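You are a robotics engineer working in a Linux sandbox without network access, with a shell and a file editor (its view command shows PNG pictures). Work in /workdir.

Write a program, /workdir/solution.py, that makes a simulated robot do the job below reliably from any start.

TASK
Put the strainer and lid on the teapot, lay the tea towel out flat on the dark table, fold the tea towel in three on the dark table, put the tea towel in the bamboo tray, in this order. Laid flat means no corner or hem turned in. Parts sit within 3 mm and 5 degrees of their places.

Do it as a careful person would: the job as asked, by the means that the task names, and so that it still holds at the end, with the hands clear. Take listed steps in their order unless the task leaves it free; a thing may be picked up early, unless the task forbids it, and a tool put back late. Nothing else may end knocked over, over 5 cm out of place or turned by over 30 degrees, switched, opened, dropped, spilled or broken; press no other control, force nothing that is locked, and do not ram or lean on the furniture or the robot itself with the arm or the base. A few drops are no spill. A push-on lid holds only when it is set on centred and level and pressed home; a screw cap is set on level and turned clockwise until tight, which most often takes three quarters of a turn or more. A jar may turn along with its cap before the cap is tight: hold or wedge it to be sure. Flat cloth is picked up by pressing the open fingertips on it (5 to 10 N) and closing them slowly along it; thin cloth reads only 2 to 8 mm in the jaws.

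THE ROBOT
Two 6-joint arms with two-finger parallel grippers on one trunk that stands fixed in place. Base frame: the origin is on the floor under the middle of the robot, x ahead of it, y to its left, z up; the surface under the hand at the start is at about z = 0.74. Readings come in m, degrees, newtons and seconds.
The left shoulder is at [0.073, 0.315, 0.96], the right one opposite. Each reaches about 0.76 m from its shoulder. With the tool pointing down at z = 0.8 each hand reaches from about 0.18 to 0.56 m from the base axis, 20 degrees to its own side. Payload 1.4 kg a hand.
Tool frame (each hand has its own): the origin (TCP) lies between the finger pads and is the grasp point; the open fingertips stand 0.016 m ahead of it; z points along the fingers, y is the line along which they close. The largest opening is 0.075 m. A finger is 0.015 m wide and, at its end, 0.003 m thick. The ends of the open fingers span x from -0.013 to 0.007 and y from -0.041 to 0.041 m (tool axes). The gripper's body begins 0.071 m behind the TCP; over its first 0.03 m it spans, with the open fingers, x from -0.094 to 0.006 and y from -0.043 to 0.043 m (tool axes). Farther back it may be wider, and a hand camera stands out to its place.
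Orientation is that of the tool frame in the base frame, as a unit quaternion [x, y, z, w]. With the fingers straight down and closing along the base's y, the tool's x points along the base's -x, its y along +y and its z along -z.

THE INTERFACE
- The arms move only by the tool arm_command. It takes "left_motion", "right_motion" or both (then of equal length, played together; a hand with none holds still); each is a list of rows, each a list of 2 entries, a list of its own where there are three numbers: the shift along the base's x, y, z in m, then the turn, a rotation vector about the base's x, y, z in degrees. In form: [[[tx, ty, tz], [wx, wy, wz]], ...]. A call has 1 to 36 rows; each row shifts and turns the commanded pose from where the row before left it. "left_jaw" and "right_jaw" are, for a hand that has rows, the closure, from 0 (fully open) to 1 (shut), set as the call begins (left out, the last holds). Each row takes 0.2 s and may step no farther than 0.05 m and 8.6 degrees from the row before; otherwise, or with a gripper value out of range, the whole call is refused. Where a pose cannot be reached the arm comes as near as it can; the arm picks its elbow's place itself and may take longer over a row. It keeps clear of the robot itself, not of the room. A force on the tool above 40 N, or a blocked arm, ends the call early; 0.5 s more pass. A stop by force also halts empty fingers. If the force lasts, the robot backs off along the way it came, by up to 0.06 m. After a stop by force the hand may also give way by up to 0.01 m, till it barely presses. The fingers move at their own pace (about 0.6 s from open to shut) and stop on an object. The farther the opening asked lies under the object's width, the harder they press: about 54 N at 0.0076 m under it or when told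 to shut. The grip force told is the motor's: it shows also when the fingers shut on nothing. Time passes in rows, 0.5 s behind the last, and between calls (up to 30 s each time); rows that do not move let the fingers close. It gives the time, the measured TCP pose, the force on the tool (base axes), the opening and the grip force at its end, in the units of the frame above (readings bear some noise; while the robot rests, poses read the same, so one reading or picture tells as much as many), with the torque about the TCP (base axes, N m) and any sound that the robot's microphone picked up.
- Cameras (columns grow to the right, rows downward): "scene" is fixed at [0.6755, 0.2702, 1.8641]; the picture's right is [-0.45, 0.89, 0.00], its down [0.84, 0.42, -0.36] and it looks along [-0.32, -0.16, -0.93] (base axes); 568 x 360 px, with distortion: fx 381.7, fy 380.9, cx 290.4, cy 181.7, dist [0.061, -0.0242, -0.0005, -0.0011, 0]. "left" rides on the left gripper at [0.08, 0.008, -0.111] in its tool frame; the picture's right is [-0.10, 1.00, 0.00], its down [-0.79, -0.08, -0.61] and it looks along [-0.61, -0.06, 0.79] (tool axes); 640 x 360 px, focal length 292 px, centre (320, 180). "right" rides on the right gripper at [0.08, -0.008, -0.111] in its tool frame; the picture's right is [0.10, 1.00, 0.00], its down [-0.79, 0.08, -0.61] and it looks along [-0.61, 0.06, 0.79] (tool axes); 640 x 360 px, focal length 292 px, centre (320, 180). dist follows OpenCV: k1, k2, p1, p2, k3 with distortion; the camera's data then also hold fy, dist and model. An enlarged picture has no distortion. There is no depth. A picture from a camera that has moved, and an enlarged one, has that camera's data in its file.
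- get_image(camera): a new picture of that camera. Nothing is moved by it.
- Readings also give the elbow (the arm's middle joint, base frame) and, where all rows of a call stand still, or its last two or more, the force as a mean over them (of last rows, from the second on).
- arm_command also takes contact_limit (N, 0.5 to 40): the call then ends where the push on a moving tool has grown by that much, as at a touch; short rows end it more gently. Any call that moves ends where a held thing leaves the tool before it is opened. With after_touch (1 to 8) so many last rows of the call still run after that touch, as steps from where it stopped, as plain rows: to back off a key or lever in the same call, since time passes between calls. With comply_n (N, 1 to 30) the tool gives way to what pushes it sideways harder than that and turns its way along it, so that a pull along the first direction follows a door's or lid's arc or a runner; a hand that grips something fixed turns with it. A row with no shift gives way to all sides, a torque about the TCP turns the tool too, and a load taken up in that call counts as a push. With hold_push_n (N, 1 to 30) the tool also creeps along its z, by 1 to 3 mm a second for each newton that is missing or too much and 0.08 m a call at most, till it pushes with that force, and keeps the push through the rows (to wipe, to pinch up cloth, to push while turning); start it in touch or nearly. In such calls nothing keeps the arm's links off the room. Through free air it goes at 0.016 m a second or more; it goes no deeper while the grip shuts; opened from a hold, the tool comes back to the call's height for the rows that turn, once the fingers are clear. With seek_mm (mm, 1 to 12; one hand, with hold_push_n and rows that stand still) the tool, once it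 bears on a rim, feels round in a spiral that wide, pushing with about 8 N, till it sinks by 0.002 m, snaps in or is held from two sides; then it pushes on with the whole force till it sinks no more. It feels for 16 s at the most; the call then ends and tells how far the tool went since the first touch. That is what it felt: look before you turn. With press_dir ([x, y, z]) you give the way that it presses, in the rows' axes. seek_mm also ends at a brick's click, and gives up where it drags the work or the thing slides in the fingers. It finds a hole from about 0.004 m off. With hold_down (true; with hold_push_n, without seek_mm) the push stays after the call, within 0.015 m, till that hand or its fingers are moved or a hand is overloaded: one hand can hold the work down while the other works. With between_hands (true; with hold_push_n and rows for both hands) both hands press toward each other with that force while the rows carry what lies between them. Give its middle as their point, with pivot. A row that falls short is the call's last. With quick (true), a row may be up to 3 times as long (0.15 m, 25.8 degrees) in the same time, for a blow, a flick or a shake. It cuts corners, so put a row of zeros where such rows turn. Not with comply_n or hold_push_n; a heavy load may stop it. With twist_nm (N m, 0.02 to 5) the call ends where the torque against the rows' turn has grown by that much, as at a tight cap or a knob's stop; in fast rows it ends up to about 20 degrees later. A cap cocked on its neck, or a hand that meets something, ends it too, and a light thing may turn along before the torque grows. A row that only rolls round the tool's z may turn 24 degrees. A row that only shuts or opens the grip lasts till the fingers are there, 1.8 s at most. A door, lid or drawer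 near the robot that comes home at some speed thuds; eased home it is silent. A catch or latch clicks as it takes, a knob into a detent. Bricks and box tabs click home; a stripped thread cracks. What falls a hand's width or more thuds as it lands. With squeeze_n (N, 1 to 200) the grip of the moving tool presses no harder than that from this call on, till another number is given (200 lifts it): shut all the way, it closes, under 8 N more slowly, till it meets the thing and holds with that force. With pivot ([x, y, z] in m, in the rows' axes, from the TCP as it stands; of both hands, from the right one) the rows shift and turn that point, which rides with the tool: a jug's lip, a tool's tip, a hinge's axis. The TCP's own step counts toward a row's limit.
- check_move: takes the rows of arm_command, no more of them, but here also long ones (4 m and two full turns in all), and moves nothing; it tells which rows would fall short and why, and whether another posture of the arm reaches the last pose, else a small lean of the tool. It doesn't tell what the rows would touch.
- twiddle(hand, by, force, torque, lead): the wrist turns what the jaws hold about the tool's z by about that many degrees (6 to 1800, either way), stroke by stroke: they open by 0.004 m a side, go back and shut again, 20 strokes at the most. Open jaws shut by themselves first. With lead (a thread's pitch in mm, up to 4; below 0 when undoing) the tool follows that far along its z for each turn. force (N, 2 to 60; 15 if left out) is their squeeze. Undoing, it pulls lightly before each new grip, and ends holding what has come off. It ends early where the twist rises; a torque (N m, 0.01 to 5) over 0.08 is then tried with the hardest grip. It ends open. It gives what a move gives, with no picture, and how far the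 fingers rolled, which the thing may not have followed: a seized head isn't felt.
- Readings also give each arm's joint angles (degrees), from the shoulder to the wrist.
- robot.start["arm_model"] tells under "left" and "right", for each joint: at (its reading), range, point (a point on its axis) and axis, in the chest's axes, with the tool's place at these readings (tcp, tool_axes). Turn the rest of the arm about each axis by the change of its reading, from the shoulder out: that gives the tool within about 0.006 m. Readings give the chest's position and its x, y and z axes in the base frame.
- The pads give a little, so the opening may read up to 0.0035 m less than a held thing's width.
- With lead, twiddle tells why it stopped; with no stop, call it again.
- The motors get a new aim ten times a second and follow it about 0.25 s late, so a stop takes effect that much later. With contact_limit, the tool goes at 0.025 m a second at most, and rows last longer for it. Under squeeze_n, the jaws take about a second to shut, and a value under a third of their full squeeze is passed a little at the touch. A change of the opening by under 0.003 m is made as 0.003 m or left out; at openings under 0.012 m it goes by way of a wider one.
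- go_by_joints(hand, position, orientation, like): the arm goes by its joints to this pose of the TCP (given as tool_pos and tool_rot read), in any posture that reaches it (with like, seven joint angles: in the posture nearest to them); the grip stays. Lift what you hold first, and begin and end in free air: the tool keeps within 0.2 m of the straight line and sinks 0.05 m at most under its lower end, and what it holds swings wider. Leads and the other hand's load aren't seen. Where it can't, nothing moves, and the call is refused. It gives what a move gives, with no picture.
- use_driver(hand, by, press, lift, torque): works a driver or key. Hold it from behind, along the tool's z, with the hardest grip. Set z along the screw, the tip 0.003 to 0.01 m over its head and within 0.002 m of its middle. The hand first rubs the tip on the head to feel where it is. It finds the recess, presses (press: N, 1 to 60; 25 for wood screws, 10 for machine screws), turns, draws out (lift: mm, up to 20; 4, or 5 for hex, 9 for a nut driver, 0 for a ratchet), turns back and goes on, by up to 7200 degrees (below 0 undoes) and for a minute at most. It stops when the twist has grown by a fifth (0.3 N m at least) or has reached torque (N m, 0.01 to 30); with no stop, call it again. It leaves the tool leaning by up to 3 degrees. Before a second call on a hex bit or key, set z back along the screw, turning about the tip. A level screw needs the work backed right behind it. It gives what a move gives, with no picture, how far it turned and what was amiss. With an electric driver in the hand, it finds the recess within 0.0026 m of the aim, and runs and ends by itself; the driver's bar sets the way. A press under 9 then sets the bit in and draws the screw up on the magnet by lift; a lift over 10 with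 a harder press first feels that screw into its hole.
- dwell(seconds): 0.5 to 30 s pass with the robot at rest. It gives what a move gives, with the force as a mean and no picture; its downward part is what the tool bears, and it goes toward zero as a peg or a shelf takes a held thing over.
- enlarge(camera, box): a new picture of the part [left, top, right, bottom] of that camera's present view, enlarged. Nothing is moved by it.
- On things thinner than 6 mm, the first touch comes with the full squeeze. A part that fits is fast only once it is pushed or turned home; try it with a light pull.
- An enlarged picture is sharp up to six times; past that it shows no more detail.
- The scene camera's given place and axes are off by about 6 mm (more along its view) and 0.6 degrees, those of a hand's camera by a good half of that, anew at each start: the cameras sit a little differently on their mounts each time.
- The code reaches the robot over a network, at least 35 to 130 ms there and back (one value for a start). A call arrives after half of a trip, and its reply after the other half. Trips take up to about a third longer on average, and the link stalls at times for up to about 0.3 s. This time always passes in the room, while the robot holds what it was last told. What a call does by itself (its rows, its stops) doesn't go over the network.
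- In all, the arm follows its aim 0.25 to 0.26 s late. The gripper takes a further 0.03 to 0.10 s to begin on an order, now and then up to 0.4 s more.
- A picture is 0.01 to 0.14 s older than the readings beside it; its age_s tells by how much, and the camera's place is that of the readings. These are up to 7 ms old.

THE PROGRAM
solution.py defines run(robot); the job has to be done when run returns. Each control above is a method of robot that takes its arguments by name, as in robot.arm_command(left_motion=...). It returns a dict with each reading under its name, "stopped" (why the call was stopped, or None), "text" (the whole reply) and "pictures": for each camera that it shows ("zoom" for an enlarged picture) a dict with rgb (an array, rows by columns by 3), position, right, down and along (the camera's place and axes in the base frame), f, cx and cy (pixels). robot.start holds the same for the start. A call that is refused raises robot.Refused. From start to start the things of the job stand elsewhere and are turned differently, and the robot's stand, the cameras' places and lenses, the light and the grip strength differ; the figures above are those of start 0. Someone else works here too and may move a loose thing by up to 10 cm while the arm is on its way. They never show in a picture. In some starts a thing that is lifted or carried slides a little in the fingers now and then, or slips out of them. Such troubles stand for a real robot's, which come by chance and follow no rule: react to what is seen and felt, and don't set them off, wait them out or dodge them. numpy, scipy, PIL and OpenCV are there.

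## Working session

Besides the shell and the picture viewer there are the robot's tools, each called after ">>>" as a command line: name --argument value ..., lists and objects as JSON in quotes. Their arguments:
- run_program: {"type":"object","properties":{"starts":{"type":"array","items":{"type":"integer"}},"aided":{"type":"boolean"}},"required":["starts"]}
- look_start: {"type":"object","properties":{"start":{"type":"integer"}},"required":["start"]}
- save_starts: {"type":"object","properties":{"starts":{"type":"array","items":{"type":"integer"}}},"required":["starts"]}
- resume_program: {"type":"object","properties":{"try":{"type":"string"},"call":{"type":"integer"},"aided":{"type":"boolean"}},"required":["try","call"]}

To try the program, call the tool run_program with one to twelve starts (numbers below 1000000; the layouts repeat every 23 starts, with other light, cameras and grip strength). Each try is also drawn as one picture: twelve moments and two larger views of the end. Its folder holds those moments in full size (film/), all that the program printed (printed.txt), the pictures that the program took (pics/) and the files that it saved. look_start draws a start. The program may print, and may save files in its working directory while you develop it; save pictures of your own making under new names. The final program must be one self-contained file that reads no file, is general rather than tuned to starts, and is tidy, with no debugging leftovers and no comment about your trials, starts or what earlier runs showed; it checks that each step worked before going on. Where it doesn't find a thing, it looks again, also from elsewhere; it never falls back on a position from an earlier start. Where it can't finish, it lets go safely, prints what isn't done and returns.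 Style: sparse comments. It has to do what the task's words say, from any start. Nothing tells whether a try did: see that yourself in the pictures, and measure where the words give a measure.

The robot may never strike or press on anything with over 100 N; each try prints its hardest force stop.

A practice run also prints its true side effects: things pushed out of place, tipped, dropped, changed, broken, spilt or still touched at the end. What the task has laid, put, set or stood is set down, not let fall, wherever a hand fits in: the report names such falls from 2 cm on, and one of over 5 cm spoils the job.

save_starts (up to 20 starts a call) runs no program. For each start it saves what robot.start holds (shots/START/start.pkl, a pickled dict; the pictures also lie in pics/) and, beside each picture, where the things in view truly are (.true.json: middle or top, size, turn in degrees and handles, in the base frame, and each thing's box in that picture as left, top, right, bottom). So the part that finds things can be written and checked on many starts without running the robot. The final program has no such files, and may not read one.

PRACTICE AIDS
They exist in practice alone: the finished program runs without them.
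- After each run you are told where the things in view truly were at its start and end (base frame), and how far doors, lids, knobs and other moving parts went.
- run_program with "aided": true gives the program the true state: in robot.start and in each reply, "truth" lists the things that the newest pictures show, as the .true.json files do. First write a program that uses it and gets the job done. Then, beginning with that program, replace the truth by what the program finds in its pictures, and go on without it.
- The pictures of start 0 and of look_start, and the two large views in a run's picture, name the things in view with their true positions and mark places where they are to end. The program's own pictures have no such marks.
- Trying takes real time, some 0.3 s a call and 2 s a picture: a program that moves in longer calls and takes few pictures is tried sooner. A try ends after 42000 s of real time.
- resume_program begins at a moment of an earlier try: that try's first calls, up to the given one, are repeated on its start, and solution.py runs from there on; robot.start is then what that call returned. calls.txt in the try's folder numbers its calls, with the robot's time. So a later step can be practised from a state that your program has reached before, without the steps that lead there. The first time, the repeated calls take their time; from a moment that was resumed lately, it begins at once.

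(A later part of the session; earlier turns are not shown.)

```bash
cd /workdir; cat src/d_room.py src/e_shape.py
```

```text
class Room:
    """What stands on the table, as the scene camera shows it."""

    RIM = TABLE + 0.022
    POT_TOP = TABLE + 0.076

    def __init__(self):
        self.near = self.far = self.ends = None
        self.tray = self.pot = None
        self.pot_axis = np.array([1.0, 0.0])
        self.loose, self.parts, self.suspects, self.pot_top = {"strainer", "lid"}, {}, {}, self.POT_TOP
        self.cloth = np.zeros((0, 2))

    def survey(self, view):
        """Finds the table, the tray and the tea things; returns their names."""
        grid = Grid([0.0, -1.0], [1.1, 1.0], 0.002)
        colours = Colours(view.rgb)

        def flat(image, z):
            return view.sample(image.astype(np.float32), grid.points(z))

        def parts(mask, z, least):
            return blobs(flat(mask, z) > 0.5, least / grid.cell ** 2)

        core = (flat(colours.wood, TABLE) > 0.99) & (abs(grid.points()[..., :2] - [0.53, 0]) < [0.2, 0.45]).all(-1)
        warm, leafy = (np.median(flat(image, TABLE)[core]) for image in (colours.warm, colours.leafy))
        for top in parts(morph(colours.wood & (colours.leafy < leafy + 0.035) | colours.bamboo, cv2.MORPH_OPEN, 2), TABLE, 0.15)[:1]:
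            near, far, ys = (grid.low[k] + grid.cell * np.nonzero(top.sum(1 - k) > share * top.sum(1 - k).max())[0]
                             for k, share in ((0, 0.55), (0, 0.25), (1, 0.4)))
            self.near, self.far, self.ends = near[0], np.clip(far[-1], near[0] + 0.575, near[0] + 0.6), ys[[0, -1]]
        if self.near is None:
            return []
        seen = {}
        for tray in parts(morph(colours.bamboo, cv2.MORPH_CLOSE, 2), self.RIM - 0.006, 0.07)[:1]:
            middle, size, angle = cv2.minAreaRect(grid.place(np.argwhere(tray)).astype(np.float32))
            axis = heading(angle if size[0] > size[1] else angle + 90)
            seen["tray"], self.tray = middle, (np.array(middle), axis * np.sign(axis[0]), np.array([max(size), min(size)]) / 2)
        green = morph(colours.leafy > leafy + 0.11, cv2.MORPH_CLOSE, 1) & (colours.warm < warm - 0.12) & (colours.light > 3.2)
        for name, z, radii in (("pot", 0.045, (0.042, 0.065)), ("lid", 0.015, (0.016, 0.036))):
            for blob in parts(green, TABLE + z, 0.001):
                blob = ndimage.binary_fill_holes(morph(blob, cv2.MORPH_CLOSE, 4))
                depth = cv2.distanceTransform(blob.astype(np.uint8), cv2.DIST_L2, 5) * grid.cell
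                if name == "lid" and self.pot is not None:
                    depth = depth * (norm(grid.points()[..., :2] - self.pot) > 0.07)
                middle = grid.place(np.argwhere(depth >= 0.85 * depth.max()).mean(0))
                if radii[0] < depth.max() < radii[1] and self.on_table(middle) > -0.01 and name not in seen:
                    seen[name] = middle
                    if name == "pot":
                        spread = grid.place(np.argwhere(blob)) - middle
                        self.pot, self.pot_axis = middle, np.linalg.eigh(spread.T @ spread)[1][:, 1]
        grey = flat((colours.warm < warm - 0.15) & ~morph(green, cv2.MORPH_OPEN, 1), TABLE + 0.06)
        cloth = flat(morph(colours.blue, cv2.MORPH_OPEN, 1), TABLE + 0.06)
        self.cloth = grid.place(np.argwhere(flat(morph(colours.blue, cv2.MORPH_OPEN, 1), TABLE + 0.01) > 0.5))
        light = flat(np.log(view.rgb.mean(2) + 1), TABLE + 0.06)
        r = norm(np.indices((61, 61)).T - 30) * grid.cell

        def mean(image, low, high):
            ring = np.float32((r > low) & (r < high))
            return cv2.filter2D(image, -1, ring / ring.sum())

        flange = np.clip(mean(light, 0.023, 0.028) - mean(light, 0.014, 0.02), 0, 0.3) / 0.3
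        score = mean(grey, 0.01, 0.028) * (0.85 + 0.3 * flange) - 0.3 * mean(grey, 0.033, 0.044) - mean(grey, 0.044, 0.06)
        score = (score - 3 * mean(cloth, 0, 0.028)) * (self.on_table(grid.points()) > -0.01)
        self.suspects = {"strainer": [], "lid": [seen["lid"]] if "lid" in seen else []}
        while score.max() > 0.25 and len(self.suspects["strainer"]) < 4:
            place = grid.place(np.unravel_index(score.argmax(), score.shape))
            score[norm(grid.points()[..., :2] - place) < 0.05] = 0
            self.suspects["strainer"].append(place)
            seen.setdefault("strainer", place)
        self.parts = {name: at(seen[name], TABLE + top) for name, top in (("strainer", 0.06), ("lid", 0.035))
                      if name in seen and name in self.loose}
        return list(seen)

    def lift(self, name):
        self.loose.discard(name)
        self.parts.pop(name, None)

    def on_table(self, p):
        """Level distance inward from the table's nearest edge."""
        return np.min([p[..., 0] - self.near, self.far - p[..., 0], p[..., 1] - self.ends[0], self.ends[1] - p[..., 1]], 0)

    def off_tray(self, p):
        """Level distance from the tray's rim, below zero inside it."""
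        middle, axis, half = self.tray
        d = abs((p[..., :2] - middle) @ np.array([axis, left_of(axis)]).T) - half
        return norm(np.maximum(d, 0)) + np.minimum(d.max(-1), 0)

    def solids(self):
        """Upright cylinders (middle, radius, top) round the tea things."""
        pot = [(self.pot, 0.053, self.POT_TOP + 0.005), (self.pot, 0.032, self.pot_top)]
        pot += [(self.pot + s * self.pot_axis * 0.072, 0.025, self.POT_TOP) for s in (1, -1)]
        return pot + [(p[:2], 0.033, p[2]) for p in self.parts.values()]

    def off_things(self, p):
        return np.min([norm(p[..., :2] - middle) - radius for middle, radius, _ in self.solids()], 0)

    def free(self, p):
        """Level distance from anything on the table, and from its edge."""
        return min(self.on_table(p), self.off_things(p), self.off_tray(p), norm(self.cloth - p[:2]).min(initial=1) - 0.015)

    def clearance(self, p):
        """Distance of points from the table, the wall behind it, the robot's stand and the things."""
        x, y, z = np.moveaxis(p, -1, 0)
        columns = [(norm(p[..., :2] - middle) - radius, top) for middle, radius, top in self.solids()]
        columns += [(abs(self.off_tray(p) + 0.003) - 0.003, self.RIM), (np.maximum(x - 0.13, abs(y) - 0.4), 0.92)]
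        gaps = [np.hypot(np.maximum(d, 0), np.maximum(z - top, 0)) + np.minimum(np.maximum(d, z - top), 0)
                for d, top in columns]
        return np.min(gaps + [z - TABLE, self.far - x], 0)


class Planner:
    """Chooses how a hand is turned along a path of its fingertips."""

    BODY = np.array([[x, y, -0.082, 0.012] for x in (-0.085, -0.044, -0.003) for y in (-0.04, 0.04)]
                    + [[-0.02, y, -0.035, 0.012] for y in (-0.025, 0.025)]
                    + [[0.085, 0, -0.115, 0.025], [0.035, 0, -0.13, 0.015]]
                    + [[-0.044, 0, z, 0.04] for z in (-0.125, -0.175)])
    TRANSIT = 0.93

    def __init__(self, rig, room):
        self.rig, self.room = rig, room
        self.angles = np.array([(yaw, lean) for yaw in range(-180, 180, 5) for lean in (-36, -24, -12, 0, 10, 20, 30, 38)])
        self.level = np.array([tool(yaw, lean) for yaw, lean in self.angles])
        tilts = [turn(tilt * at(heading(side - 90), 0)) for tilt in range(10, 130, 10)
                 for side in (0, 12, -12, 25, -25, 50, -50, 90, -90, 135, -135, 180) if tilt < 100 or abs(side) < 30]
        spins = [turn([0, 0, s * spin]) for spin in (0, 15, 30, 45, 65, 90, 120, 150) for s in (1, -1)][1:]
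        self.changes = np.array([tilt @ spin for tilt in [np.eye(3)] + tilts for spin in spins])

    def strain(self, hand, tip, rots, other=None):
        """Joint angles, and a cost that is over one where limits, things or the other hand are in the way."""
        arm = self.rig.arms[hand]
        pos = tip - TIP * rots[..., 2]
        error = self.rig.drift[hand].predict(tip, tool(bearing(tip[:2] - arm.base), 20))[0]
        q, margin = arm.margin(pos - error[3:] / 1000, turn(-error[:3]) @ rots)
        body = pos[..., None, :] + self.BODY[:, :3] @ np.swapaxes(rots, -1, -2)
        gap = (self.room.clearance(body) - self.BODY[:, 3]).min(-1)
        cost = over(-margin, -9, 7) + over(-gap, -0.018, 0.012) + over(-gap, -0.009, 0.002)
        if other is not None:
            side = (body - (tip + other) / 2) @ unit((tip - other) * [1, 1, 0]) - self.BODY[:, 3]
            apart = self.off_arm(OTHER[hand], other, body) - self.BODY[:, 3]
            cost = cost + over(-side.min(-1), -0.02, 0.012) + over(-side[..., -1], -0.08, 0.012) + over(-apart.min(-1), -0.11, 0.015)
        return q, cost

    def off_arm(self, hand, tip, p):
        """Level distance of points from an arm that reaches to a tip."""
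        base = self.rig.arms[hand].base
        line, p = tip[..., :2] - base, p[..., :2] - base
        return norm(p - np.clip(dot(p, line) / dot(line, line), 0, 1)[..., None] * line)

    def grips(self, spots, slack=30.0):
        """Turns for pinches at (place, closing direction, closure), clear of things and of each other; and their cost."""
        rots, total = {}, 0
        for hand, (spot, closing, _) in spots.items():
            other = at(spots[OTHER[hand]][0], TABLE) if len(spots) == 2 else None
            askew = abs(wrap(2 * (self.angles[:, 0] + 90 - bearing(closing)))) / 2
            (q, low), (_, high) = (self.strain(hand, at(spot, z), self.level, other) for z in (TABLE, TABLE + 0.06))
            fingers = at(spot, 0) + self.level @ [0, 1, 0] * np.linspace(-0.022, 0.022, 5)[:, None, None]
            rim = over(-abs(self.room.off_tray(fingers) + 0.003).min(0), -0.021, 0.003)
            things = over(-self.room.off_things(fingers).min(0), -0.02, 0.004)
            roll = (q[:, 5] / 200) ** 2 + over(abs(q[:, 5]), 90, 12)
            cost = (askew / slack) ** 2 + (self.angles[:, 1] / 45) ** 2 + roll + 2 * (low + high) + rim + things
            rots[hand], total = self.level[cost.argmin()], total + cost.min()
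        return rots, total

    def choices(self, hand, tip, wish, other, exact=False):
        """Turns of a hand at a tip, with their joint angles and a cost that grows away from the wished turn."""
        outward = turn([0, 0, bearing(tip[:2] - self.rig.arms[hand].base)])
        rots = wish[None] if exact else outward @ self.changes @ outward.T @ wish
        q, cost = self.strain(hand, tip, rots, other)
        return rots, q, 4 * cost + 0.5 * (3 - np.einsum("nij,ij->n", rots, wish))

    def route(self, hand, tips, wishes, others, exact):
        """Poses through the tips that work the wrist little and keep near the wished turns."""
        best, joints, back = np.zeros(1), self.rig.arms[hand].solve(*self.rig.reading(hand))[0][None], []
        for k, (tip, wish, other) in enumerate(zip(tips, wishes, others)):
            rots, q, cost = self.choices(hand, tip, wish, other, exact and k == len(tips) - 1)
            keep = np.argsort(cost)[:500]
            total = best[:, None] + (((joints[:, None] - q[keep]) / 45) ** 2).sum(-1) + cost[keep]
            best, joints = total.min(0), q[keep]
            back.append((rots[keep], total.argmin(0)))
        path, k = [], best.argmin()
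        for tip, (rots, previous) in zip(tips[::-1], back[::-1]):
            path.append((tip - TIP * rots[k][:, 2], rots[k]))
            k = previous[k]
        return path[::-1]

    def paths(self, tips, ends, exact=False):
        """Poses that take the fingertips through their points while the hands turn toward the given ends."""
        tips = {h: np.r_[[self.rig.tip(h)], points] for h, points in tips.items()}
        legs = np.max([norm(np.diff(points, axis=0)) for points in tips.values()], 0)
        knots = np.concatenate([k + np.arange(1, n + 1) / n for k, n in enumerate(np.ceil(legs / 0.09 + 1e-6))])
        share = np.interp(knots, range(len(legs) + 1), np.r_[0, np.cumsum(legs + 1e-6)])
        tips = {h: np.stack([np.interp(knots, range(len(points)), c) for c in points.T], 1) for h, points in tips.items()}
        paths = {}
        for h, points in tips.items():
            start = self.rig.rot(h)
            change = turn_of(ends[h] @ start.T)
            wishes = [turn(change * s) @ start for s in share / share[-1]]
            paths[h] = self.route(h, points, wishes, tips.get(OTHER[h], [None] * len(points)), exact)
        return paths

    def follow(self, tips, ends, exact=False, **options):
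        return self.rig.move(self.paths(tips, ends, exact), **options)

    def travel(self, goals, **options):
        """Brings hands over the things on the table to poses given as (fingertips, turn); False if one doesn't get there."""
        tips = {}
        for h, (tip, _) in goals.items():
            here = self.rig.tip(h)
            far = norm(tip[:2] - here[:2]) > 0.03
            tips[h] = [at(p, max(p[2], self.TRANSIT)) if far else p for p in (here, tip)] + [tip]
        self.follow(tips, {h: rot for h, (_, rot) in goals.items()}, exact=True, **options)
        self.rig.settle(goals)
        return all(norm(self.rig.tip(h) - tip) < 0.035 for h, (tip, _) in goals.items())

    def park(self, hands=HANDS, way=0):
        """Takes hands out of the scene camera's way, to one of several places."""
        goals = {h: self.rig.polar(h, *Rig.ASIDE[way % 3], 0.97) for h in hands}
        goals = {h: goal for h, goal in goals.items() if norm(goal[0] - self.rig.tip(h)) > 0.04}
        if goals:
            self.travel(goals)


Corner = collections.namedtuple("Corner", "tip inward trust flat")


class Shape:
    """The towel as seen from above: its outline, and the corners that stick out."""

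    PERIOD, STRIPE = 0.0424, 0.0175

    def __init__(self, view, grid):
        self.grid = grid
        points = grid.points(TABLE + 0.003)
        colours = Colours(view.rgb, 0.6)
        blue = view.sample(morph(colours.blue, cv2.MORPH_OPEN, 1).astype(np.float32), points) > 0.5
        near = cv2.distanceTransform((~blue).astype(np.uint8), cv2.DIST_L2, 5) * grid.cell < 0.017
        pale = view.sample(white_or_blue(colours).astype(np.float32), points) > 0.5
        parts = blobs(morph(morph(near & pale, cv2.MORPH_OPEN, 1), cv2.MORPH_CLOSE, 2))
        self.mask = ndimage.binary_fill_holes(parts[0]) if parts else np.zeros(grid.shape, bool)
        self.area = self.mask.sum() * grid.cell ** 2
        if not parts:
            return
        warm = view.sample(colours.warm, points)
        white, dark = np.percentile(warm[self.mask], [88, 6])
        self.dye = np.clip((white - warm) / (white - dark), 0, 1).astype(np.float32)
        contour = cv2.findContours(self.mask.astype(np.uint8), cv2.RETR_EXTERNAL, cv2.CHAIN_APPROX_NONE)[0][0]
        self.outline = grid.place(contour[:, 0, ::-1])
        self.hull = self.outline[cv2.convexHull(self.outline.astype(np.float32), returnPoints=False)[:, 0]]
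        self.cells = grid.place(np.argwhere(self.mask))
        self.middle = self.cells.mean(0)

    def about(self, point, radius):
        return self.cells[norm(self.cells - point) < radius]

    def weave(self, t):
        return np.clip(0.5 + (self.STRIPE / 2 - abs(t % self.PERIOD - self.PERIOD / 2)) / 0.004, 0, 1) / 2

    def likeness(self, tip, inward):
        """How well a free corner of the woven pattern fits near a tip (0 to 1), with its place and bisector."""
        ab = Grid([-0.0051, -0.0051], [0.035, 0.035], 0.0026).points()[..., :2].reshape(-1, 2) + 0.0012
        inside = ab.min(1) > 0
        dye = self.weave(ab).sum(1)
        weight = np.exp(-norm(ab) / 0.02)
        cover = blur(self.mask, 0.7)

        def misfit(v):
            hems = heading(v[..., 2:4]) * v[..., 4:6, None]
            p = v[..., None, :2] / 1000 + ab @ hems
            seen = self.grid.read(cover, p)
            wrong = np.where(inside, seen * (2 * (self.grid.read(self.dye, p) - dye)) ** 2 + (1 - seen) ** 2, seen ** 2)
            warp = ((v[..., 3] - v[..., 2] - 90) / 130) ** 2 + 0.5 * ((v[..., 4:6] - 1) ** 2).sum(-1)
            return np.minimum(wrong, 1) @ weight / weight.sum() + warp

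        best = np.r_[tip * 1000, bearing(inward) - 45, bearing(inward) + 45, 1, 1]
        spread = np.array([3, 3, 18, 18, 0.08, 0.08])
        draw = np.random.default_rng(0)
        for _ in range(9):
            trials = best + draw.normal(size=(150, 6)) * spread
            elite = trials[np.argsort(misfit(trials))[:12]]
            best, spread = elite.mean(0), 0.5 * elite.std(0) + 0.45 * spread
        return 1 - float(misfit(best)), best[:2] / 1000, heading(best[2:4].mean())

    def share(self, radius):
        """For each point of the outline, the part of a disc about it that is cloth."""
        kernel = disc(int(radius / self.grid.cell)).astype(np.float32)
        return self.grid.read(cv2.filter2D(self.mask.astype(np.float32), -1, kernel / kernel.sum()), self.outline)

    def corners(self):
        """Points that stick out, each with the way into the cloth and the chance that it is a true corner."""
        wide, close = self.share(0.016), self.share(0.006)
        found = []
        for k in np.argsort(wide):
            tip = self.outline[k]
            around = norm(self.outline - tip) < 0.008
            if wide[k] > 0.43 or wide[k] > wide[around].min() or any(norm(tip - c.tip) < 0.016 for c in found):
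                continue
            inward = unit(self.about(tip, 0.03).mean(0) - tip)
            like, place, bisector = self.likeness(tip, inward)
            like -= 0.6 * max(0, close[around].min() - 0.36)
            white = 1 - np.clip(2 * self.grid.read(self.dye, self.about(tip, 0.008)).mean(), 0, 1)
            narrow = np.clip((0.3 - len(self.about(tip, 0.04)) * self.grid.cell ** 2 / (np.pi * 0.04 ** 2)) / 0.15, 0, 1)
            trust = max(np.clip((like - 0.78) / 0.18, 0, 1), 0.1 + (0.2 + 0.45 * white) * narrow)
            found.append(Corner(place, bisector, trust, True) if like > 0.9 else Corner(tip, inward, trust, False))
        return found

    def hemmed(self, a, b):
        """Whether one straight hem runs between two corners, of which at least one lies flat."""
        gaps = norm(np.linspace(a.tip, b.tip, 20)[:, None] - self.outline[::2]).min(1)
        along = unit(b.tip - a.tip)
        square = all(abs(abs(c.inward @ along) - 0.7) < 0.2 for c in (a, b) if c.flat)
        return (a.flat or b.flat) and square and gaps.max() < 0.015

    def behind(self, left, right):
        """How far each cell lies on the robot's side of the line between two hands' corners."""
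        return (self.cells - left.tip) @ left_of(unit(left.tip - right.tip))

    def on_top(self, a, b):
        """For cloth folded from corner to corner: whether the weave on top runs with the hem between two corners."""
        a, b = sorted((a, b), key=lambda c: c.flat)
        along = unit(b.tip - a.tip)
        probe = a.tip + 0.2 * along + 0.17 * left_of(along) * np.sign(left_of(along) @ (self.middle - a.tip))
        inside = (norm(self.grid.points()[..., :2] - probe) < 0.04) & morph(self.mask, cv2.MORPH_ERODE, 4)
        slope = np.tensordot([1, 1j], np.gradient(blur(self.dye, 1.5)), 1)[inside] / complex(*along)
        return abs(np.angle((slope ** 4 / (abs(slope) ** 2 + 1e-9)).sum(), deg=True)) < 42

    def extreme(self, direction):
        return self.hull[np.argmax(self.hull @ direction)]

    def ends(self, axis):
        """The left and the right corner at the end to which the axis points."""
        return {h: self.extreme(axis + SIDE[h] * left_of(axis) * np.sign(axis[0])) for h in HANDS}

    def box_corners(self):
        axis = self.box()[1]
        ways = [unit(a * axis + b * left_of(axis)) for a in (1, -1) for b in (1, -1)]
        return [Corner(self.extreme(way), -way, 0.6, False) for way in ways]

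    def faults(self):
        """For cloth that lies nearly flat, the corners that are turned in; None if it is far from flat."""
        _, _, length, width = self.box()
        if self.area < 0.112 or not (0.395 < length < 0.445 and 0.28 < width < 0.325):
            return None
        good = [c.tip for c in self.corners() if c.flat]
        faults = [c for c in self.box_corners() if not any(norm(c.tip - tip) < 0.01 for tip in good)]
        return faults if faults or self.area > 0.96 * cv2.contourArea(self.hull.astype(np.float32)) else None

    def box(self):
        """The tightest rectangle round the cloth: middle, long axis, length and width."""
        middle, size, angle = cv2.minAreaRect(self.hull.astype(np.float32))
        axis = heading(angle if size[0] > size[1] else angle + 90)
        return np.array(middle), axis * np.sign(axis[0]), max(size), min(size)
```

```bash
cd /workdir; cat src/f_teapot.py; cat exp/_dev.py exp/e18.py exp/e19.py
```

```text
# The heights: of a part's first edge over the table and over its seat's, of that over the pot's, and of the fingertips over the part's.
Part = collections.namedtuple("Part", "name shape top seat standing seated base grip depth width fallen rests")


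class Teapot:
    """Puts the strainer and the lid on the teapot with the left hand."""

    PARTS = (Part("strainer", STRAINER, FLANGE, POT, 0.06, 0.01, 0, -0.008, 0.05, 0.057, FALLEN_STRAINER, (84.5, 180)),
             Part("lid", LID, LID, FLANGE, 0.0115, 0.004, 0.01, 0.0105, 0.0075, 0.017, FALLEN_LID, (138,)))
    HAND = "left"
    SQUARE = np.array([[1, 1, 0], [1, -1, 0], [-1, 1, 0], [-1, -1, 0]])

    def __init__(self, rig, room, planner):
        self.rig, self.room, self.planner = rig, room, planner
        self.held, self.inside, self.placed = None, None, set()

    def survey(self, attempt=0):
        self.planner.park(way=attempt)
        self.room.survey(self.rig.look("scene"))

    def look(self, middle, pot=None, size=0.042):
        points = [middle + size * self.SQUARE] + ([] if pot is None else [pot - 0.03 * UP + 0.048 * self.SQUARE])
        return self.rig.close_up(self.HAND, np.concatenate(points))

    def home(self, part):
        return at(self.room.pot, self.room.POT_TOP + part.base + part.seated)

    def locate(self, part, attempt):
        """Looks for a part on the table and on the pot, however it lies."""
        room, fits = self.room, []
        room.loose.add(part.name)
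        self.survey(attempt)
        spots = room.suspects[part.name]
        for spot in spots + [room.pot] * all(norm(p - room.pot) > 0.04 for p in spots):
            seen = at(spot, TABLE + part.standing)
            view = self.rig.close_up("scene", seen + 0.07 * self.SQUARE)
            if norm(spot - room.pot) < 0.04:
                axes = [tilted(tilt, yaw) for tilt in range(12, 61, 12) for yaw in range(0, 360, 20)]
                level = [(self.home(part), UP)] + [(self.home(part) + at(0.02 * heading(a), part.depth), UP) for a in range(0, 360, 60)]
                askew = [(self.home(part) + (part.depth - 0.005) * axis, axis) for axis in axes]
                found = sorted((fit for guesses in (level, askew) for fit in part.fallen.poses(view, guesses, 0.02, 0.003)),
                               key=lambda fit: -fit.share - 0.05 * (fit.axis[2] > 0.99))
            else:
                axes = [tilted(tilt, yaw) for tilt in part.rests for yaw in range(0, 360 if tilt < 180 else 1, 12)]
                guesses = [(UP, part.standing)] + [(axis, part.fallen.lowest(axis)) for axis in axes]
                guesses = [(view.point(view.pixel(seen), TABLE + z - part.depth / 2 * axis[2]) + part.depth / 2 * axis, axis)
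                           for axis, z in guesses]
                found = part.fallen.poses(view, guesses, 0.02)
            green = Colours(view.rgb).green
            fits += [fit for fit in found if (green[part.fallen.cover(view, fit)].mean() > 0.4) == (part.name == "lid")][:1]
            if fits and fits[-1].share > 0.45:
                break
        if not any(fit.share > 0.25 for fit in fits):
            raise Mishap
        return max(fits, key=lambda fit: fit.share)

    def grip_pose(self, part, middle, rot):
        """The tool's place with the fingertips' lowest corner at the part's grip height."""
        return middle + (part.grip + 0.007 * abs(rot[2, 0])) * UP + 0.004 * rot[:, 2] * [1, 1, 0] - TIP * rot[:, 2]

    def costs(self, tip, rise, rots):
        (q, low), (_, high) = (self.planner.strain(self.HAND, tip + z * UP, rots) for z in (0, rise))
        return low + high + (q[..., 5] / 200) ** 2

    def turns(self, part, here, there, leans=(0, 10, 20, 30, 38)):
        """The hand's turns for taking a part and for setting it down, at one lean; and their cost."""
        rots = np.array([[tool(yaw, lean) for yaw in range(-180, 180, 5)] for lean in leans])
        first, last = self.costs(here + part.grip * UP, 0.05, rots), self.costs(there + part.grip * UP, part.depth + 0.02, rots)
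        total = first.min(1) + last.min(1) + (np.array(leans) / 60) ** 2
        k = total.argmin()
        return rots[k, first[k].argmin()], rots[k, last[k].argmin()], total[k]

    def nudge(self, pos, rot):
        """Moves the command by what the hand lacks of a pose."""
        here, turned = self.rig.pose(self.HAND)
        n = int(max(norm(pos - here) / 0.02, norm(turn_of(rot @ turned.T)) / 5)) + 1
        return self.rig.send({self.HAND: [((pos - here) / n, turn_of(rot @ turned.T) / n)] * n})

    def holds(self, width):
        return abs(self.rig.width(self.HAND) - width) < 0.005

    def let_go(self):
        self.held = None
        self.rig.jaws({self.HAND: max(0, 1 - (self.rig.width(self.HAND) + 0.025) / 0.075)}, rows=2)
        self.rig.settle([self.HAND])
        self.rig.shift({self.HAND: 0.04 * UP})

    def hover(self, pos, rot):
        if not self.planner.travel({self.HAND: (pos + TIP * rot[:, 2] + 0.045 * UP, rot)}, jaws={self.HAND: 0}):
            raise Mishap
        self.rig.sight(self.HAND)

    def grip(self, part, fit, width):
        self.rig.jaws({self.HAND: 1}, rows=3, squeeze_n=30)
        if not self.holds(width):
            self.let_go()
            raise Mishap
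        self.rig.settle([self.HAND])
        self.room.lift(part.name)
        self.held = part
        self.note(fit)

    def note(self, fit):
        """Keeps the place and the axis of the held part in the tool's frame."""
        pos, rot = self.rig.pose(self.HAND)
        self.inside = fit._replace(middle=(fit.middle - pos) @ rot, axis=fit.axis @ rot)

    def take(self, part, fit, rot):
        """Grips a nearly upright part that was seen near a pose."""
        shape = part.top if 0 < fit.middle[2] - Room.POT_TOP < part.depth else part.shape
        self.hover(self.grip_pose(part, fit.middle, rot), rot)
        for reach in (0.016, 0.006, 0.004, 0.004):
            fit = shape.find(self.look(fit.middle), fit.middle, fit.axis, reach, 2 if shape is part.shape else 6, least=0.5)
            if not fit:
                self.rig.shift({self.HAND: 0.04 * UP})
                raise Mishap
            if norm(self.grip_pose(part, fit.middle, rot) - self.rig.pos(self.HAND)) < 0.0018:
                break
            self.nudge(self.grip_pose(part, fit.middle, rot), rot)
        self.grip(part, fit, part.width)

    def align(self, part, shapes, seat, height, slack):
        """Brings the held part level to a height over a seat, by sight; returns both middles, or None."""
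        rig, hand = self.rig, self.HAND
        for k in range(10):
            if not self.holds(part.width):
                raise Mishap
            pos, rot = rig.pose(hand)
            _, middle, axis = self.inside
            view = self.look(pos + rot @ middle, seat)
            pos, rot = rig.pose(hand)
            tries = (shapes[0].find(view, pos + rot @ middle, rot @ turn([0, tilt, 0]) @ axis, play=4, least=least)
                     for least in (0.6, 0.45) for tilt in (0, 7, -7, 15, -15))
            held = next(filter(None, tries), None)
            found = held and shapes[1].find(view, seat, reach=0.006 if k else 0.014, hidden=shapes[0].cover(view, held))
            if not found or rig.reading(hand)[0][2] - rig.aim[hand][0][2] > 0.02:
                return None
            self.note(held)
            seat, level = found.middle, np.degrees(np.cross(held.axis, UP))
            miss = seat + height * UP - held.middle
            if norm(miss[:2]) < slack + 0.00012 * k and abs(miss[2]) < 0.003 and norm(level) < 1.5:
                return held.middle, seat
            if self.nudge(seat + height * UP + turn(level) @ (pos - held.middle), turn(level) @ rot) and norm(level) > 8:
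                raise Mishap
        return None

    def lower(self, pos, rot):
        """Lowers the hand to a pose; False if it stops short."""
        for _ in range(2):
            if self.nudge(pos, rot) or (short := self.rig.pos(self.HAND)[2] - pos[2]) > 0.014:
                return False
            if short < 0.005:
                return True
        return False

    def insert(self, part, middle, seat):
        """Lowers an aligned part into its seat and centres it on the pot; returns the middle of the pot's mouth, or None."""
        pos, rot = self.rig.pose(self.HAND)
        home = pos + seat + part.seated * UP - middle
        stops = [part.depth - 0.012, 0.01] if part.seat is POT else [0.002]
        if not all(self.lower(home + height * UP, rot) for height in stops):
            return None
        centred = self.align(part, (part.top, BELLY), seat - part.base * UP, part.base + part.seated + 0.0015, 0.0007)
        return centred and centred[1:]

    def set_down(self, spot, rot):
        """Carries the held part to a place on the table and lets go."""
        rig, hand = self.rig, self.HAND
        tip = spot + rot @ (TIP * UP - self.inside.middle)
        rig.shift({hand: 0.05 * UP})
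        self.planner.travel({hand: (tip + 0.025 * UP, rot)})
        rig.move({hand: [(tip - TIP * rot[:, 2] - 0.004 * UP, rot)]}, step=0.008)
        self.let_go()

    def free_spots(self, part, middle):
        """Free places near a part, each with the cost of bringing it home from there."""
        self.room.lift(part.name)
        spots = [at(middle[:2] + r * heading(a), TABLE + part.standing) for r in (0.06, 0.11, 0.17) for a in range(0, 360, 45)]
        return [(self.turns(part, p, self.home(part))[2] + norm(p - middle), p) for p in spots if self.room.free(p) > 0.045]

    def put_down(self):
        """Sets a part that is still held down on a free place."""
        part, self.held = self.held, None
        if part and self.rig.width(self.HAND) > 0.005:
            tip = self.rig.tip(self.HAND)
            spot = min(self.free_spots(part, tip), key=lambda spot: spot[0], default=(0, at(tip, TABLE + part.standing)))[1]
            rot = self.turns(part, spot, self.home(part))[0]
            self.set_down(spot, turn(np.degrees(np.cross(rot @ self.inside.axis, UP))) @ rot)

    def move_aside(self, part, fit, cost):
        """Moves a part to a free place from which it is easier to bring home, if there is one."""
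        plans = [(self.turns(part, fit.middle, p, (-30, -20, -10, 0, 20)), onward, p) for onward, p in self.free_spots(part, fit.middle)]
        plans = [(turns[2] + onward, turns, p) for turns, onward, p in plans if turns[2] + onward < cost - 1]
        if not plans:
            return None
        _, (first, last, _), spot = min(plans, key=lambda plan: plan[0])
        self.take(part, fit, first)
        self.set_down(spot, last)
        return fit._replace(middle=spot)

    def swing(self, part, fit, spots):
        """For a fallen part: the tool's place and turn for a grip on its rim, a place for it, and the turn that rights it."""
        leans, yaws = np.arange(-45, 56, 5), np.arange(-180, 180, 10)
        lasts = np.array([[tool(yaw, lean) for yaw in yaws] for lean in leans])
        tilt = min(np.degrees(np.arccos(fit.axis[2])), 84)
        rim = fit.middle - part.seated / 2 * fit.axis
        rim[2] = max(rim[2], TABLE + 0.016)
        height = part.standing - 0.01 if fit.axis[2] > -0.3 else 0.024
        ends = np.array([onward + self.costs(at(p, TABLE + height), 0.03, lasts) for onward, p in spots])
        # Where no good swing is to be had, the part is only moved to lie across the arm, at an easy distance.
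        outs = np.array([p[:2] for _, p in spots]) - self.rig.arms[self.HAND].base
        awkward = 4 * (unit(outs) @ heading(yaws).T) ** 2 + over(abs(outs[:, :1] - 0.33), 0.03, 0.06)
        plans, upright = [], (leans / 60) ** 2
        for sign in (1, -1):
            firsts = np.array([tool(bearing(sign * fit.axis), lean) for lean in leans])
            swung = sign * (leans - leans[:, None])[:, None, :, None]
            total = ((self.costs(rim - 0.005 * UP, 0.05, firsts) + upright)[:, None, None, None] + ends + upright[:, None]
                     + np.minimum(((tilt - swung) / 10) ** 2, 6 + (swung / 5) ** 2 + awkward[:, None]))
            i, k, j, yaw = np.unravel_index(total.argmin(), total.shape)
            plans.append((total.min(), rim + firsts[i] @ [0.003, 0, 0.007 - TIP], firsts[i], spots[k][1], lasts[j, yaw]))
        return min(plans, key=lambda plan: plan[0])

    def set_upright(self, part, fit):
        """Takes a fallen part by its rim, swings it toward upright and sets it down."""
        spots = sorted(self.free_spots(part, fit.middle), key=lambda spot: spot[0])[:12]
        if not spots:
            raise Mishap
        for reach in (0.016, 0.005):
            self.hover(*self.swing(part, fit, spots)[1:3])
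            view = self.look(fit.middle - part.depth / 2 * fit.axis, size=0.05)
            tilts = np.array(list(itertools.product((-9, 0, 9), repeat=2))) @ Round.frame(fit.axis)
            fit = part.fallen.poses(view, [(fit.middle, turn(tilt) @ fit.axis) for tilt in tilts], reach, 0.005)[0]
            if fit.share < 0.3:
                raise Mishap
        _, pos, first, spot, last = self.swing(part, fit, spots)
        self.rig.move({self.HAND: [(pos + 0.045 * UP, first), (pos, first)]}, step=0.015)
        self.nudge(pos, first)
        self.grip(part, fit, 0.057)
        axis = last @ self.inside.axis
        self.set_down(at(spot, TABLE + max(part.fallen.lowest(axis), part.standing * axis[2])), last)

    def check(self, part, mouth):
        """How a part lies on the pot, and how far from its place; no pose if it isn't there."""
        home = mouth + (part.base + part.seated) * UP
        view = self.look(home, mouth)
        top = part.top.find(view, home, play=4)
        pot = top and BELLY.find(view, mouth, hidden=part.top.cover(view, top))
        if not pot:
            return top, np.inf
        self.room.pot = pot.middle[:2]
        miss = top.middle - pot.middle - (home - mouth)
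        return top, max(norm(miss[:2]), abs(miss[2]), 0.04 * norm(top.axis[:2]))

    def put_on(self, part, fit):
        """Takes a part to the teapot; returns how it lies then, if that is known, and how far from its place."""
        rig, hand, room = self.rig, self.HAND, self.room
        first, last, cost = self.turns(part, fit.middle, self.home(part))
        if cost > 2 and fit.middle[2] < room.POT_TOP and (aside := self.move_aside(part, fit, cost)):
            return aside, np.inf
        self.take(part, fit, first)
        height = part.seated + part.depth + 0.01
        for attempt in range(3):
            seat = at(room.pot, room.POT_TOP + part.base)
            tip = seat + height * UP + last @ (TIP * UP - self.inside.middle)
            way = [at(rig.tip(hand), tip[2] + 0.012), tip + 0.012 * UP, tip + 0.002 * UP]
            self.planner.follow({hand: way}, {hand: last}, exact=True, step=0.035)
            rig.settle([hand])
            rig.sight(hand)
            aligned = self.align(part, (part.shape, part.seat), seat, height, 0.001)
            mouth = aligned and self.insert(part, *aligned)
            if mouth:
                self.let_go()
                return self.check(part, *mouth)
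            rig.move({hand: [(at(rig.pos(hand), tip[2] + 0.02), last)]}, step=0.02)
            if not aligned:
                self.survey(attempt)
                last = turn([0, 0, bearing(room.pot - rig.arms[hand].base) - bearing(seat[:2] - rig.arms[hand].base)]) @ last
        raise Mishap

    def place(self, part):
        """Works until a part sits in its place."""
        room, seated, looks = self.room, 0, itertools.count()
        fit = Fit(1, at(room.parts[part.name], TABLE + part.standing), UP) if part.name in room.parts else None
        for attempt in range(12):
            try:
                fit = fit or self.locate(part, next(looks) // 2)
                if fit.axis[2] < 0.97:
                    fit = self.set_upright(part, fit)
                    continue
                fit, miss = self.put_on(part, fit)
            except Mishap:
                self.put_down()
                fit, miss = None, np.inf
            if miss < 0.0018 + 0.0004 * min(seated, 2):
                room.pot_top = self.home(part)[2] + 0.024 * (part.shape is LID)
                self.placed.add(part.name)
                return
            seated += miss < np.inf
        raise Failure(f"the {part.name} could not be seated")

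    def close(self):
        """Puts on whichever parts are not on yet, and lifts the limit on the grip."""
        self.planner.park([OTHER[self.HAND]])
        for part in self.PARTS:
            if part.name not in self.placed:
                self.place(part)
        self.rig.jaws({self.HAND: 0}, squeeze_n=200)

    def still_closed(self):
        lid = self.PARTS[-1]
        for attempt in range(3):
            with contextlib.suppress(Mishap):
                fit = self.locate(lid, attempt)
                if norm(fit.middle[:2] - self.room.pot) < 0.015 and fit.axis[2] > 0.97:
                    return True
        self.placed.discard(lid.name)
        return False

import time as _time, json as _json, pickle as _pk, builtins as _b
np.set_printoptions(precision=4, suppress=True, linewidth=200)
_T0=_time.time(); _LOG=[]; _RIG=[]
def print(*a,**k):
    with open('log.txt','a') as f: _b.print(*a,**k,file=f)
def truth(rig,name,reply=None):
    for t in (reply or rig.state).get('truth',[]):
        if t['name']==name: return t
def keep(rig,tag,view,**extra):
    _LOG.append(dict(tag=tag,view=dict(view.__dict__),t=rig.state['t'],call=rig.calls,**extra)); return view
def dump(robot): _pk.dump(dict(log=_LOG,start={k:v for k,v in robot.start.items() if k!='pictures'}),open('log.pkl','wb'))
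def rep(rig,tag,hands=HANDS):
    s=rig.state
    print(f"[{tag}] t={s['t']} {(s['stopped'] or '')[:70]}", *[f"| {h[0]}: {rig.tip(h).round(3)} F={rig.force(h).round(0)} w={rig.width(h)*1000:.1f}" for h in hands])
def tow(t):
    if t: print('    truth',np.round(t['own_corners'],3).tolist(),'open',t['lies_open'],'top',t['top_z'])
_call=Rig.call
def _counted(self,name,**a):
    self.calls=getattr(self,'calls',0)+1
    if not _RIG: _RIG.append(self)
    t0=self.state['t']; r=_call(self,name,**a); self.last=r
    if name=='arm_command':
        with open('moves.txt','a') as f:
            hs=[h for h in HANDS if h+'_motion' in a]
            _b.print(self.calls,f"t={r['t']:.0f} n={len(a[hs[0]+'_motion'])}",*[f"| {h[0]} tip={self.tip(h).round(3)} lag={((self.aim[h][0]+np.sum([x[0] for x in a[h+'_motion']],0)-self.reading(h)[0])*1000).round(0)} z={self.rot(h)[:,2].round(1)} F={self.force(h).round(0)} w={self.width(h)*1000:.1f}/{r[h+'_gripper_force']:.0f}" for h in hs],'STOP '+r['stopped'] if r['stopped'] else '',*['!!'+l for l in r['text'].split('\n') if 'out of reach' in l or 'leant' in l or 'thud' in l],file=f)
    return r
Rig.call=_counted
def _snap(T,tag):
    rig=T.rig; p=np.mean([rig.tip(h) for h in T.grips],0)
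    pts=np.array([[p[0]+a,p[1]+b,z] for a in(-.15,.15) for b in(-.22,.22) for z in(TABLE,p[2])])
    keep(rig,'~'+tag,rig.close_up('scene',pts)); rep(rig,tag,list(T.grips))
    if tag in('low','pinched'): hand_pics(T,tag)
Towel.snap=_snap
_look=Towel.look
def _klook(T):
    cu=T.rig.close_up; rig=T.rig
    def f(*a):
        v=cu(*a); keep(rig,'held' if T.grips else 'look',v,truth=truth(rig,'tea towel',rig.last),room={k:v for k,v in T.room.__dict__.items() if k!='cloth'}); return v
    rig.close_up=f
    try: s=_look(T)
    finally: del rig.close_up
    if s:
        fl=s.faults(); print(f"LOOK {sum(e['tag']=='look' for e in _LOG)-1}{'h' if T.grips else ''} t={rig.state['t']:.0f} real={_time.time()-_T0:.0f} call={rig.calls} area={s.area:.3f} box={np.round(s.box()[2:],3)} faults={fl and len(fl)}",'ready' if fl is not None and T.lies_ready(s) else ''); tow(_LOG[-1]['truth'])
    return s
Towel.look=_klook
def _trace(cls,name,after=None,show=lambda r:r):
    f=getattr(cls,name)
    def g(self,*a,**k):
        n=len(_LOG)
        try: r=f(self,*a,**k)
        except Mishap:
            print('  ',name,'MISHAP t',self.rig.state['t']); raise
        print('  ',name,'->',show(r),'t',self.rig.state['t'])
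        if cls is Towel and name not in('choose','stretch','pinch','spread'):
            for e in [e for e in _LOG[:n] if e['tag']=='look'][-1:]: e['did']=e.get('did','')+name+' '
        if after: after(self,r)
        return r
    setattr(cls,name,g)
def _note(T,pick): _LOG[-1]['pick']={h:tuple(c) for h,c in pick.items()}
_trace(Towel,'choose',_note,lambda r:{h[0]:(c.tip.round(2),round(float(c.trust),2),c.flat) for h,c in r.items()})
_trace(Towel,'stretch',show=lambda r:round(r,3))
for _n in ('lay_flat','lay','trail_out','fold','stow','put_down'): _trace(Towel,_n)
_jaws=Rig.jaws
def _kjaws(rig,c,**k):
    z0={h:(rig.tip(h)[2],rig.force(h)[2],np.degrees(np.arccos(-rig.rot(h)[2,2])),rig.width(h)) for h in c}
    r=_jaws(rig,c,**k)
    for h in c:
        if c[h]==1: print('    SHUT',h[0],'z=%.3f F=%.0f lean=%.0f open=%.0f'%(*z0[h][:3],z0[h][3]*1000),'w=%.1f'%(rig.width(h)*1000),getattr(rig,'kind',{}).get(h,''))
    return r
Rig.jaws=_kjaws
_rng=np.random.default_rng(int(_time.time()*1e3)%100000)
def _last(): return ([e for e in _LOG if e['tag']=='look'] or [{}])[-1]
def _variant(T,name,options):
    k=int(_rng.integers(len(options))); _last().setdefault('variant',{})[name]=k; print('    VARIANT',name,k); return options[k]
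Towel.variant=_variant
_press=Towel.press
def _kpress(T,spots,*a):
    T.rig.kind={}
    for h,s in spots.items():
        c=T.corners[h]; kind=(round(float(norm(s[0]-c.tip))*1000),round(float(np.degrees(np.arccos(min(1,abs(s[1]@c.inward)))))),s[2],bool(c.flat))
        T.rig.kind[h]=kind; _last().setdefault('kinds',{}).setdefault(h,[]).append(kind)
    return _press(T,spots,*a)
Towel.press=_kpress
def hand_pics(T,tag):
    for h in T.grips: keep(T.rig,'hand'+tag,T.rig.look(h,[160,90,480,270]),hand=h)
_find=Round.find
def _kfind(self,view,middle,*a,least=0.38,**k):
    r=_find(self,view,middle,*a,least=-1,**k); n=[x for x in ('POT','BELLY','FLANGE','STRAINER','LID','FALLEN_STRAINER','FALLEN_LID') if globals()[x] is self][0]
    print('      find',n,((r.middle-middle)*1000).round(1),np.degrees(r.axis[:2]).round(1),round(r.share,2),'' if r.share>least else 'NONE')
    if _RIG and r.share<least+.05 and sum(e['tag']==n for e in _LOG)<12: keep(_RIG[0],n,view,middle=middle,args=(a,k))
    return r if r.share>least else None
Round.find=_kfind
def tr(rig,tag):
    if 'truth' in rig.robot.start:
        r=rig.call('get_image',camera='scene')
        print('   TEA',tag,'t',rig.state['t'],*[(t['name'][-4:],t['centre'],t['tilt']) for t in r.get('truth',[]) if t['name'] in('teapot','tea strainer','teapot lid')])
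for _n in ('take','align','insert','move_aside','locate','set_upright','put_down','still_closed','check'): _trace(Teapot,_n)
_trace(Teapot,'swing',show=lambda r:(round(r[0],1),r[2][:,2].round(2),r[3].round(2),r[4][:,2].round(2)))
_trace(Teapot,'set_down',lambda K,r:tr(K.rig,'down'))
_poses=Round.poses
def _kposes(self,view,guesses,*a):
    r=_poses(self,view,guesses,*a); print('      poses',[(round(f.share,2),f.middle.round(3),f.axis.round(2)) for f in r[:2]])
    if _RIG and sum(e['tag']=='poses' for e in _LOG)<14: keep(_RIG[0],'poses',view,fits=[tuple(f) for f in r],lid=self is FALLEN_LID,truth=_RIG[0].last.get('truth'))
    return r
Round.poses=_kposes
_trace(Teapot,'put_on',lambda K,r:tr(K.rig,'put'))
_trace(Teapot,'survey',lambda K,r:(print('    ',K.room.parts,K.room.pot),tr(K.rig,'survey')))
_run=run
def guarded(f):
    def run(robot):
        import traceback
        try: f(robot)
        except BaseException: print(traceback.format_exc())
        finally: dump(robot)
    return run
def limit(seconds):
    f=Towel.finish; Towel.finish=lambda T,s:f(T,seconds-T.rig.state['t'])
def go_on(seconds):
    """dev only: bounded teapot time, then the towel anyway"""
    loc=Teapot.locate; cl=Teapot.close
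    def l(K,*a):
        if K.rig.state['t']>seconds and len(K.placed)<2: raise Failure('teapot time')
        return loc(K,*a)
    def c(K):
        try: cl(K)
        except Failure as e:
            print('TEAPOT FAILED',e); K.put_down(); K.rig.jaws({'left':0},squeeze_n=200); K.still_closed=lambda:True
    Teapot.locate=l; Teapot.close=c
limit(390); go_on(200)
_trace(Towel,'lay_end')
_faults=Shape.faults
def _lenient(s):
    f=_faults(s)
    if f and _RIG and _RIG[0].state['t']>285 and _sys._getframe(1).f_code.co_name=='finish': print('LENIENT'); return []
    return f
import sys as _sys
Shape.faults=_lenient
run=guarded(_run)

JOBS=[dict(kind='scoop',tilt=30,closure=.2,push=.03,hold=1,far=.21,lean=45,back=0,out=.02),
      dict(kind='scoop',tilt=45,closure=.2,push=.035,hold=1,far=0,lean=45,back=0,out=.02),]
def shot(T,tag,side=False):
    rig=T.rig; p=rig.tip('right'); rep(rig,tag,['right'])
    pts=np.array([[p[0]+a,p[1]+b,z] for a in(-.2,.2) for b in(-.2,.2) for z in(TABLE,p[2])])
    if side: keep(rig,tag,rig.look('left'))
    else: keep(rig,tag,rig.look('right',[160,60,480,240]))
    keep(rig,tag,rig.close_up('scene',pts))
def straddle(T,end,axis,roll,inset,force,**_):
    rig,h=T.rig,'right'; spot=end+inset*axis
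    level=tool(bearing(axis)-90); rot=turn(at(-roll*left_of(axis),0))@level
    T.planner.travel({h:(at(spot,T.HOVER),rot)},jaws={h:0}); rig.sight(h)
    pose=lambda z:(at(spot,TABLE+z+.04*np.sin(np.radians(roll)))-TIP*rot[:,2],rot)
    rig.move({h:[pose(.022)]},step=.04); rig.settle([h])
    pos=pose(-.006)[0]; rig.move({h:[pose(0),(pos-rig.arms[h].give(pos,rot,force*UP),rot)]},step=.008)
    print('z axis',rig.rot(h)[:,2].round(2)); shot(T,'down')
    rig.jaws({h:1},rows=2); return level
def scoop(T,end,axis,tilt,closure,push,hold,far,**_):
    rig,h=T.rig,'right'; half=.0375*(1-closure)+.003
    level=tool(bearing(axis)-90); rot=turn(at(-tilt*left_of(axis),0))@level
    low=rot[:,1]*-np.sign(rot[2,1])
    pose=lambda a,z,half=half:(at(end+a*axis,TABLE+z)-half*low-TIP*rot[:,2],rot)
    spot=end+(far or .2)*axis; lrot=tool(bearing(-axis),25)
    T.planner.travel({h:(pose(-.014,.09)[0]+TIP*rot[:,2],rot),'left':(at(spot,T.HOVER),lrot)},jaws={h:closure,'left':0}); rig.sight(h); rig.sight('left')
    T.corners['left']=Corner(spot,axis,1,False); far and T.press({'left':(spot,left_of(axis),0)},{'left':lrot},5)
    rig.move({h:[pose(-.014,.02)]},step=.04); rig.settle([h])
    pos=pose(-.014,-.006)[0]; give=rig.arms[h].give(pos,rot,1*UP)
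    rig.move({h:[pose(-.014,0),(pos-give,rot)]},step=.008); rep(rig,'down',['right']); print('z axis',rig.rot(h)[:,2].round(2))
    for k in range(2):
        rig.shift({h:at((push+.014)/2*axis,0)},step=.005,**(dict(hold_push_n=1,press_dir=[0,0,-1]) if hold else {})); rep(rig,'push',['right'])
    shot(T,'down'); rig.settle([h]); rig.jaws({h:1},rows=2)
    rig.settle(['left']); rig.shift({'left':.04*UP},step=.03); T.planner.park(['left'])
    return level
def test(robot):
    J=job(JOBS,29); rig,room,planner,T=resumed(robot,'022_start301'); h='right'
    shape=T.find(); middle,axis,length,_=shape.box(); axis=axis*np.sign(axis[1]); end=middle-axis*length/2
    T.corners={h:Corner(end,axis,1,False)}
    level=globals()[J['kind']](T,end,axis,**J); T.grips={h:level}; shot(T,'shut')
    if rig.width(h)<.0008: return
    def pitched(way,lean): return {h:turn(at(-lean*left_of(way),0))@T.turned({h:way})[h]}
    T.carry({h:[at(end+.03*axis,TABLE+.08),at(end+.07*axis,TABLE+.2)]},pitched(axis,15),step=.035)
    top=end+.09*axis+[.03,0]
    T.carry({h:[at(top,TABLE+.33)]},pitched(unit(top-rig.arms[h].base),min(45,J['lean'])),step=.035)
    p=rig.tip(h)
    planner.follow({'left':[at(p[:2]+[-.08,.3],.96)]},{'left':tool(-70,40)},jaws={'left':0}); shot(T,'hung',True)
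    centre,trail,_=room.tray
    spots,ends={h:centre-.108*trail},T.turned({h:trail})
    T.sweep(spots,trail,[(.32,.32)],pitched(trail,J['lean'])); rig.call('dwell',seconds=.8); shot(T,'over',True)
    T.sweep(spots,trail,[(.32,.28),(.24,.225),(.12,.13)]+([(.035,.085),(.02+J['back'],.022),(0,.016)] if J['back'] else [(.04,.05),(0,.016)]),ends,step=.03); shot(T,'low')
    if J['out']:
        rig.jaws({h:.7}); rig.settle([h]); rig.shift({h:at(-J['out']*trail,.004)},step=.01); T.grips={}; rig.shift({h:.05*UP})
    else: T.release(.3)
    T.find()
run=guarded(test)
```

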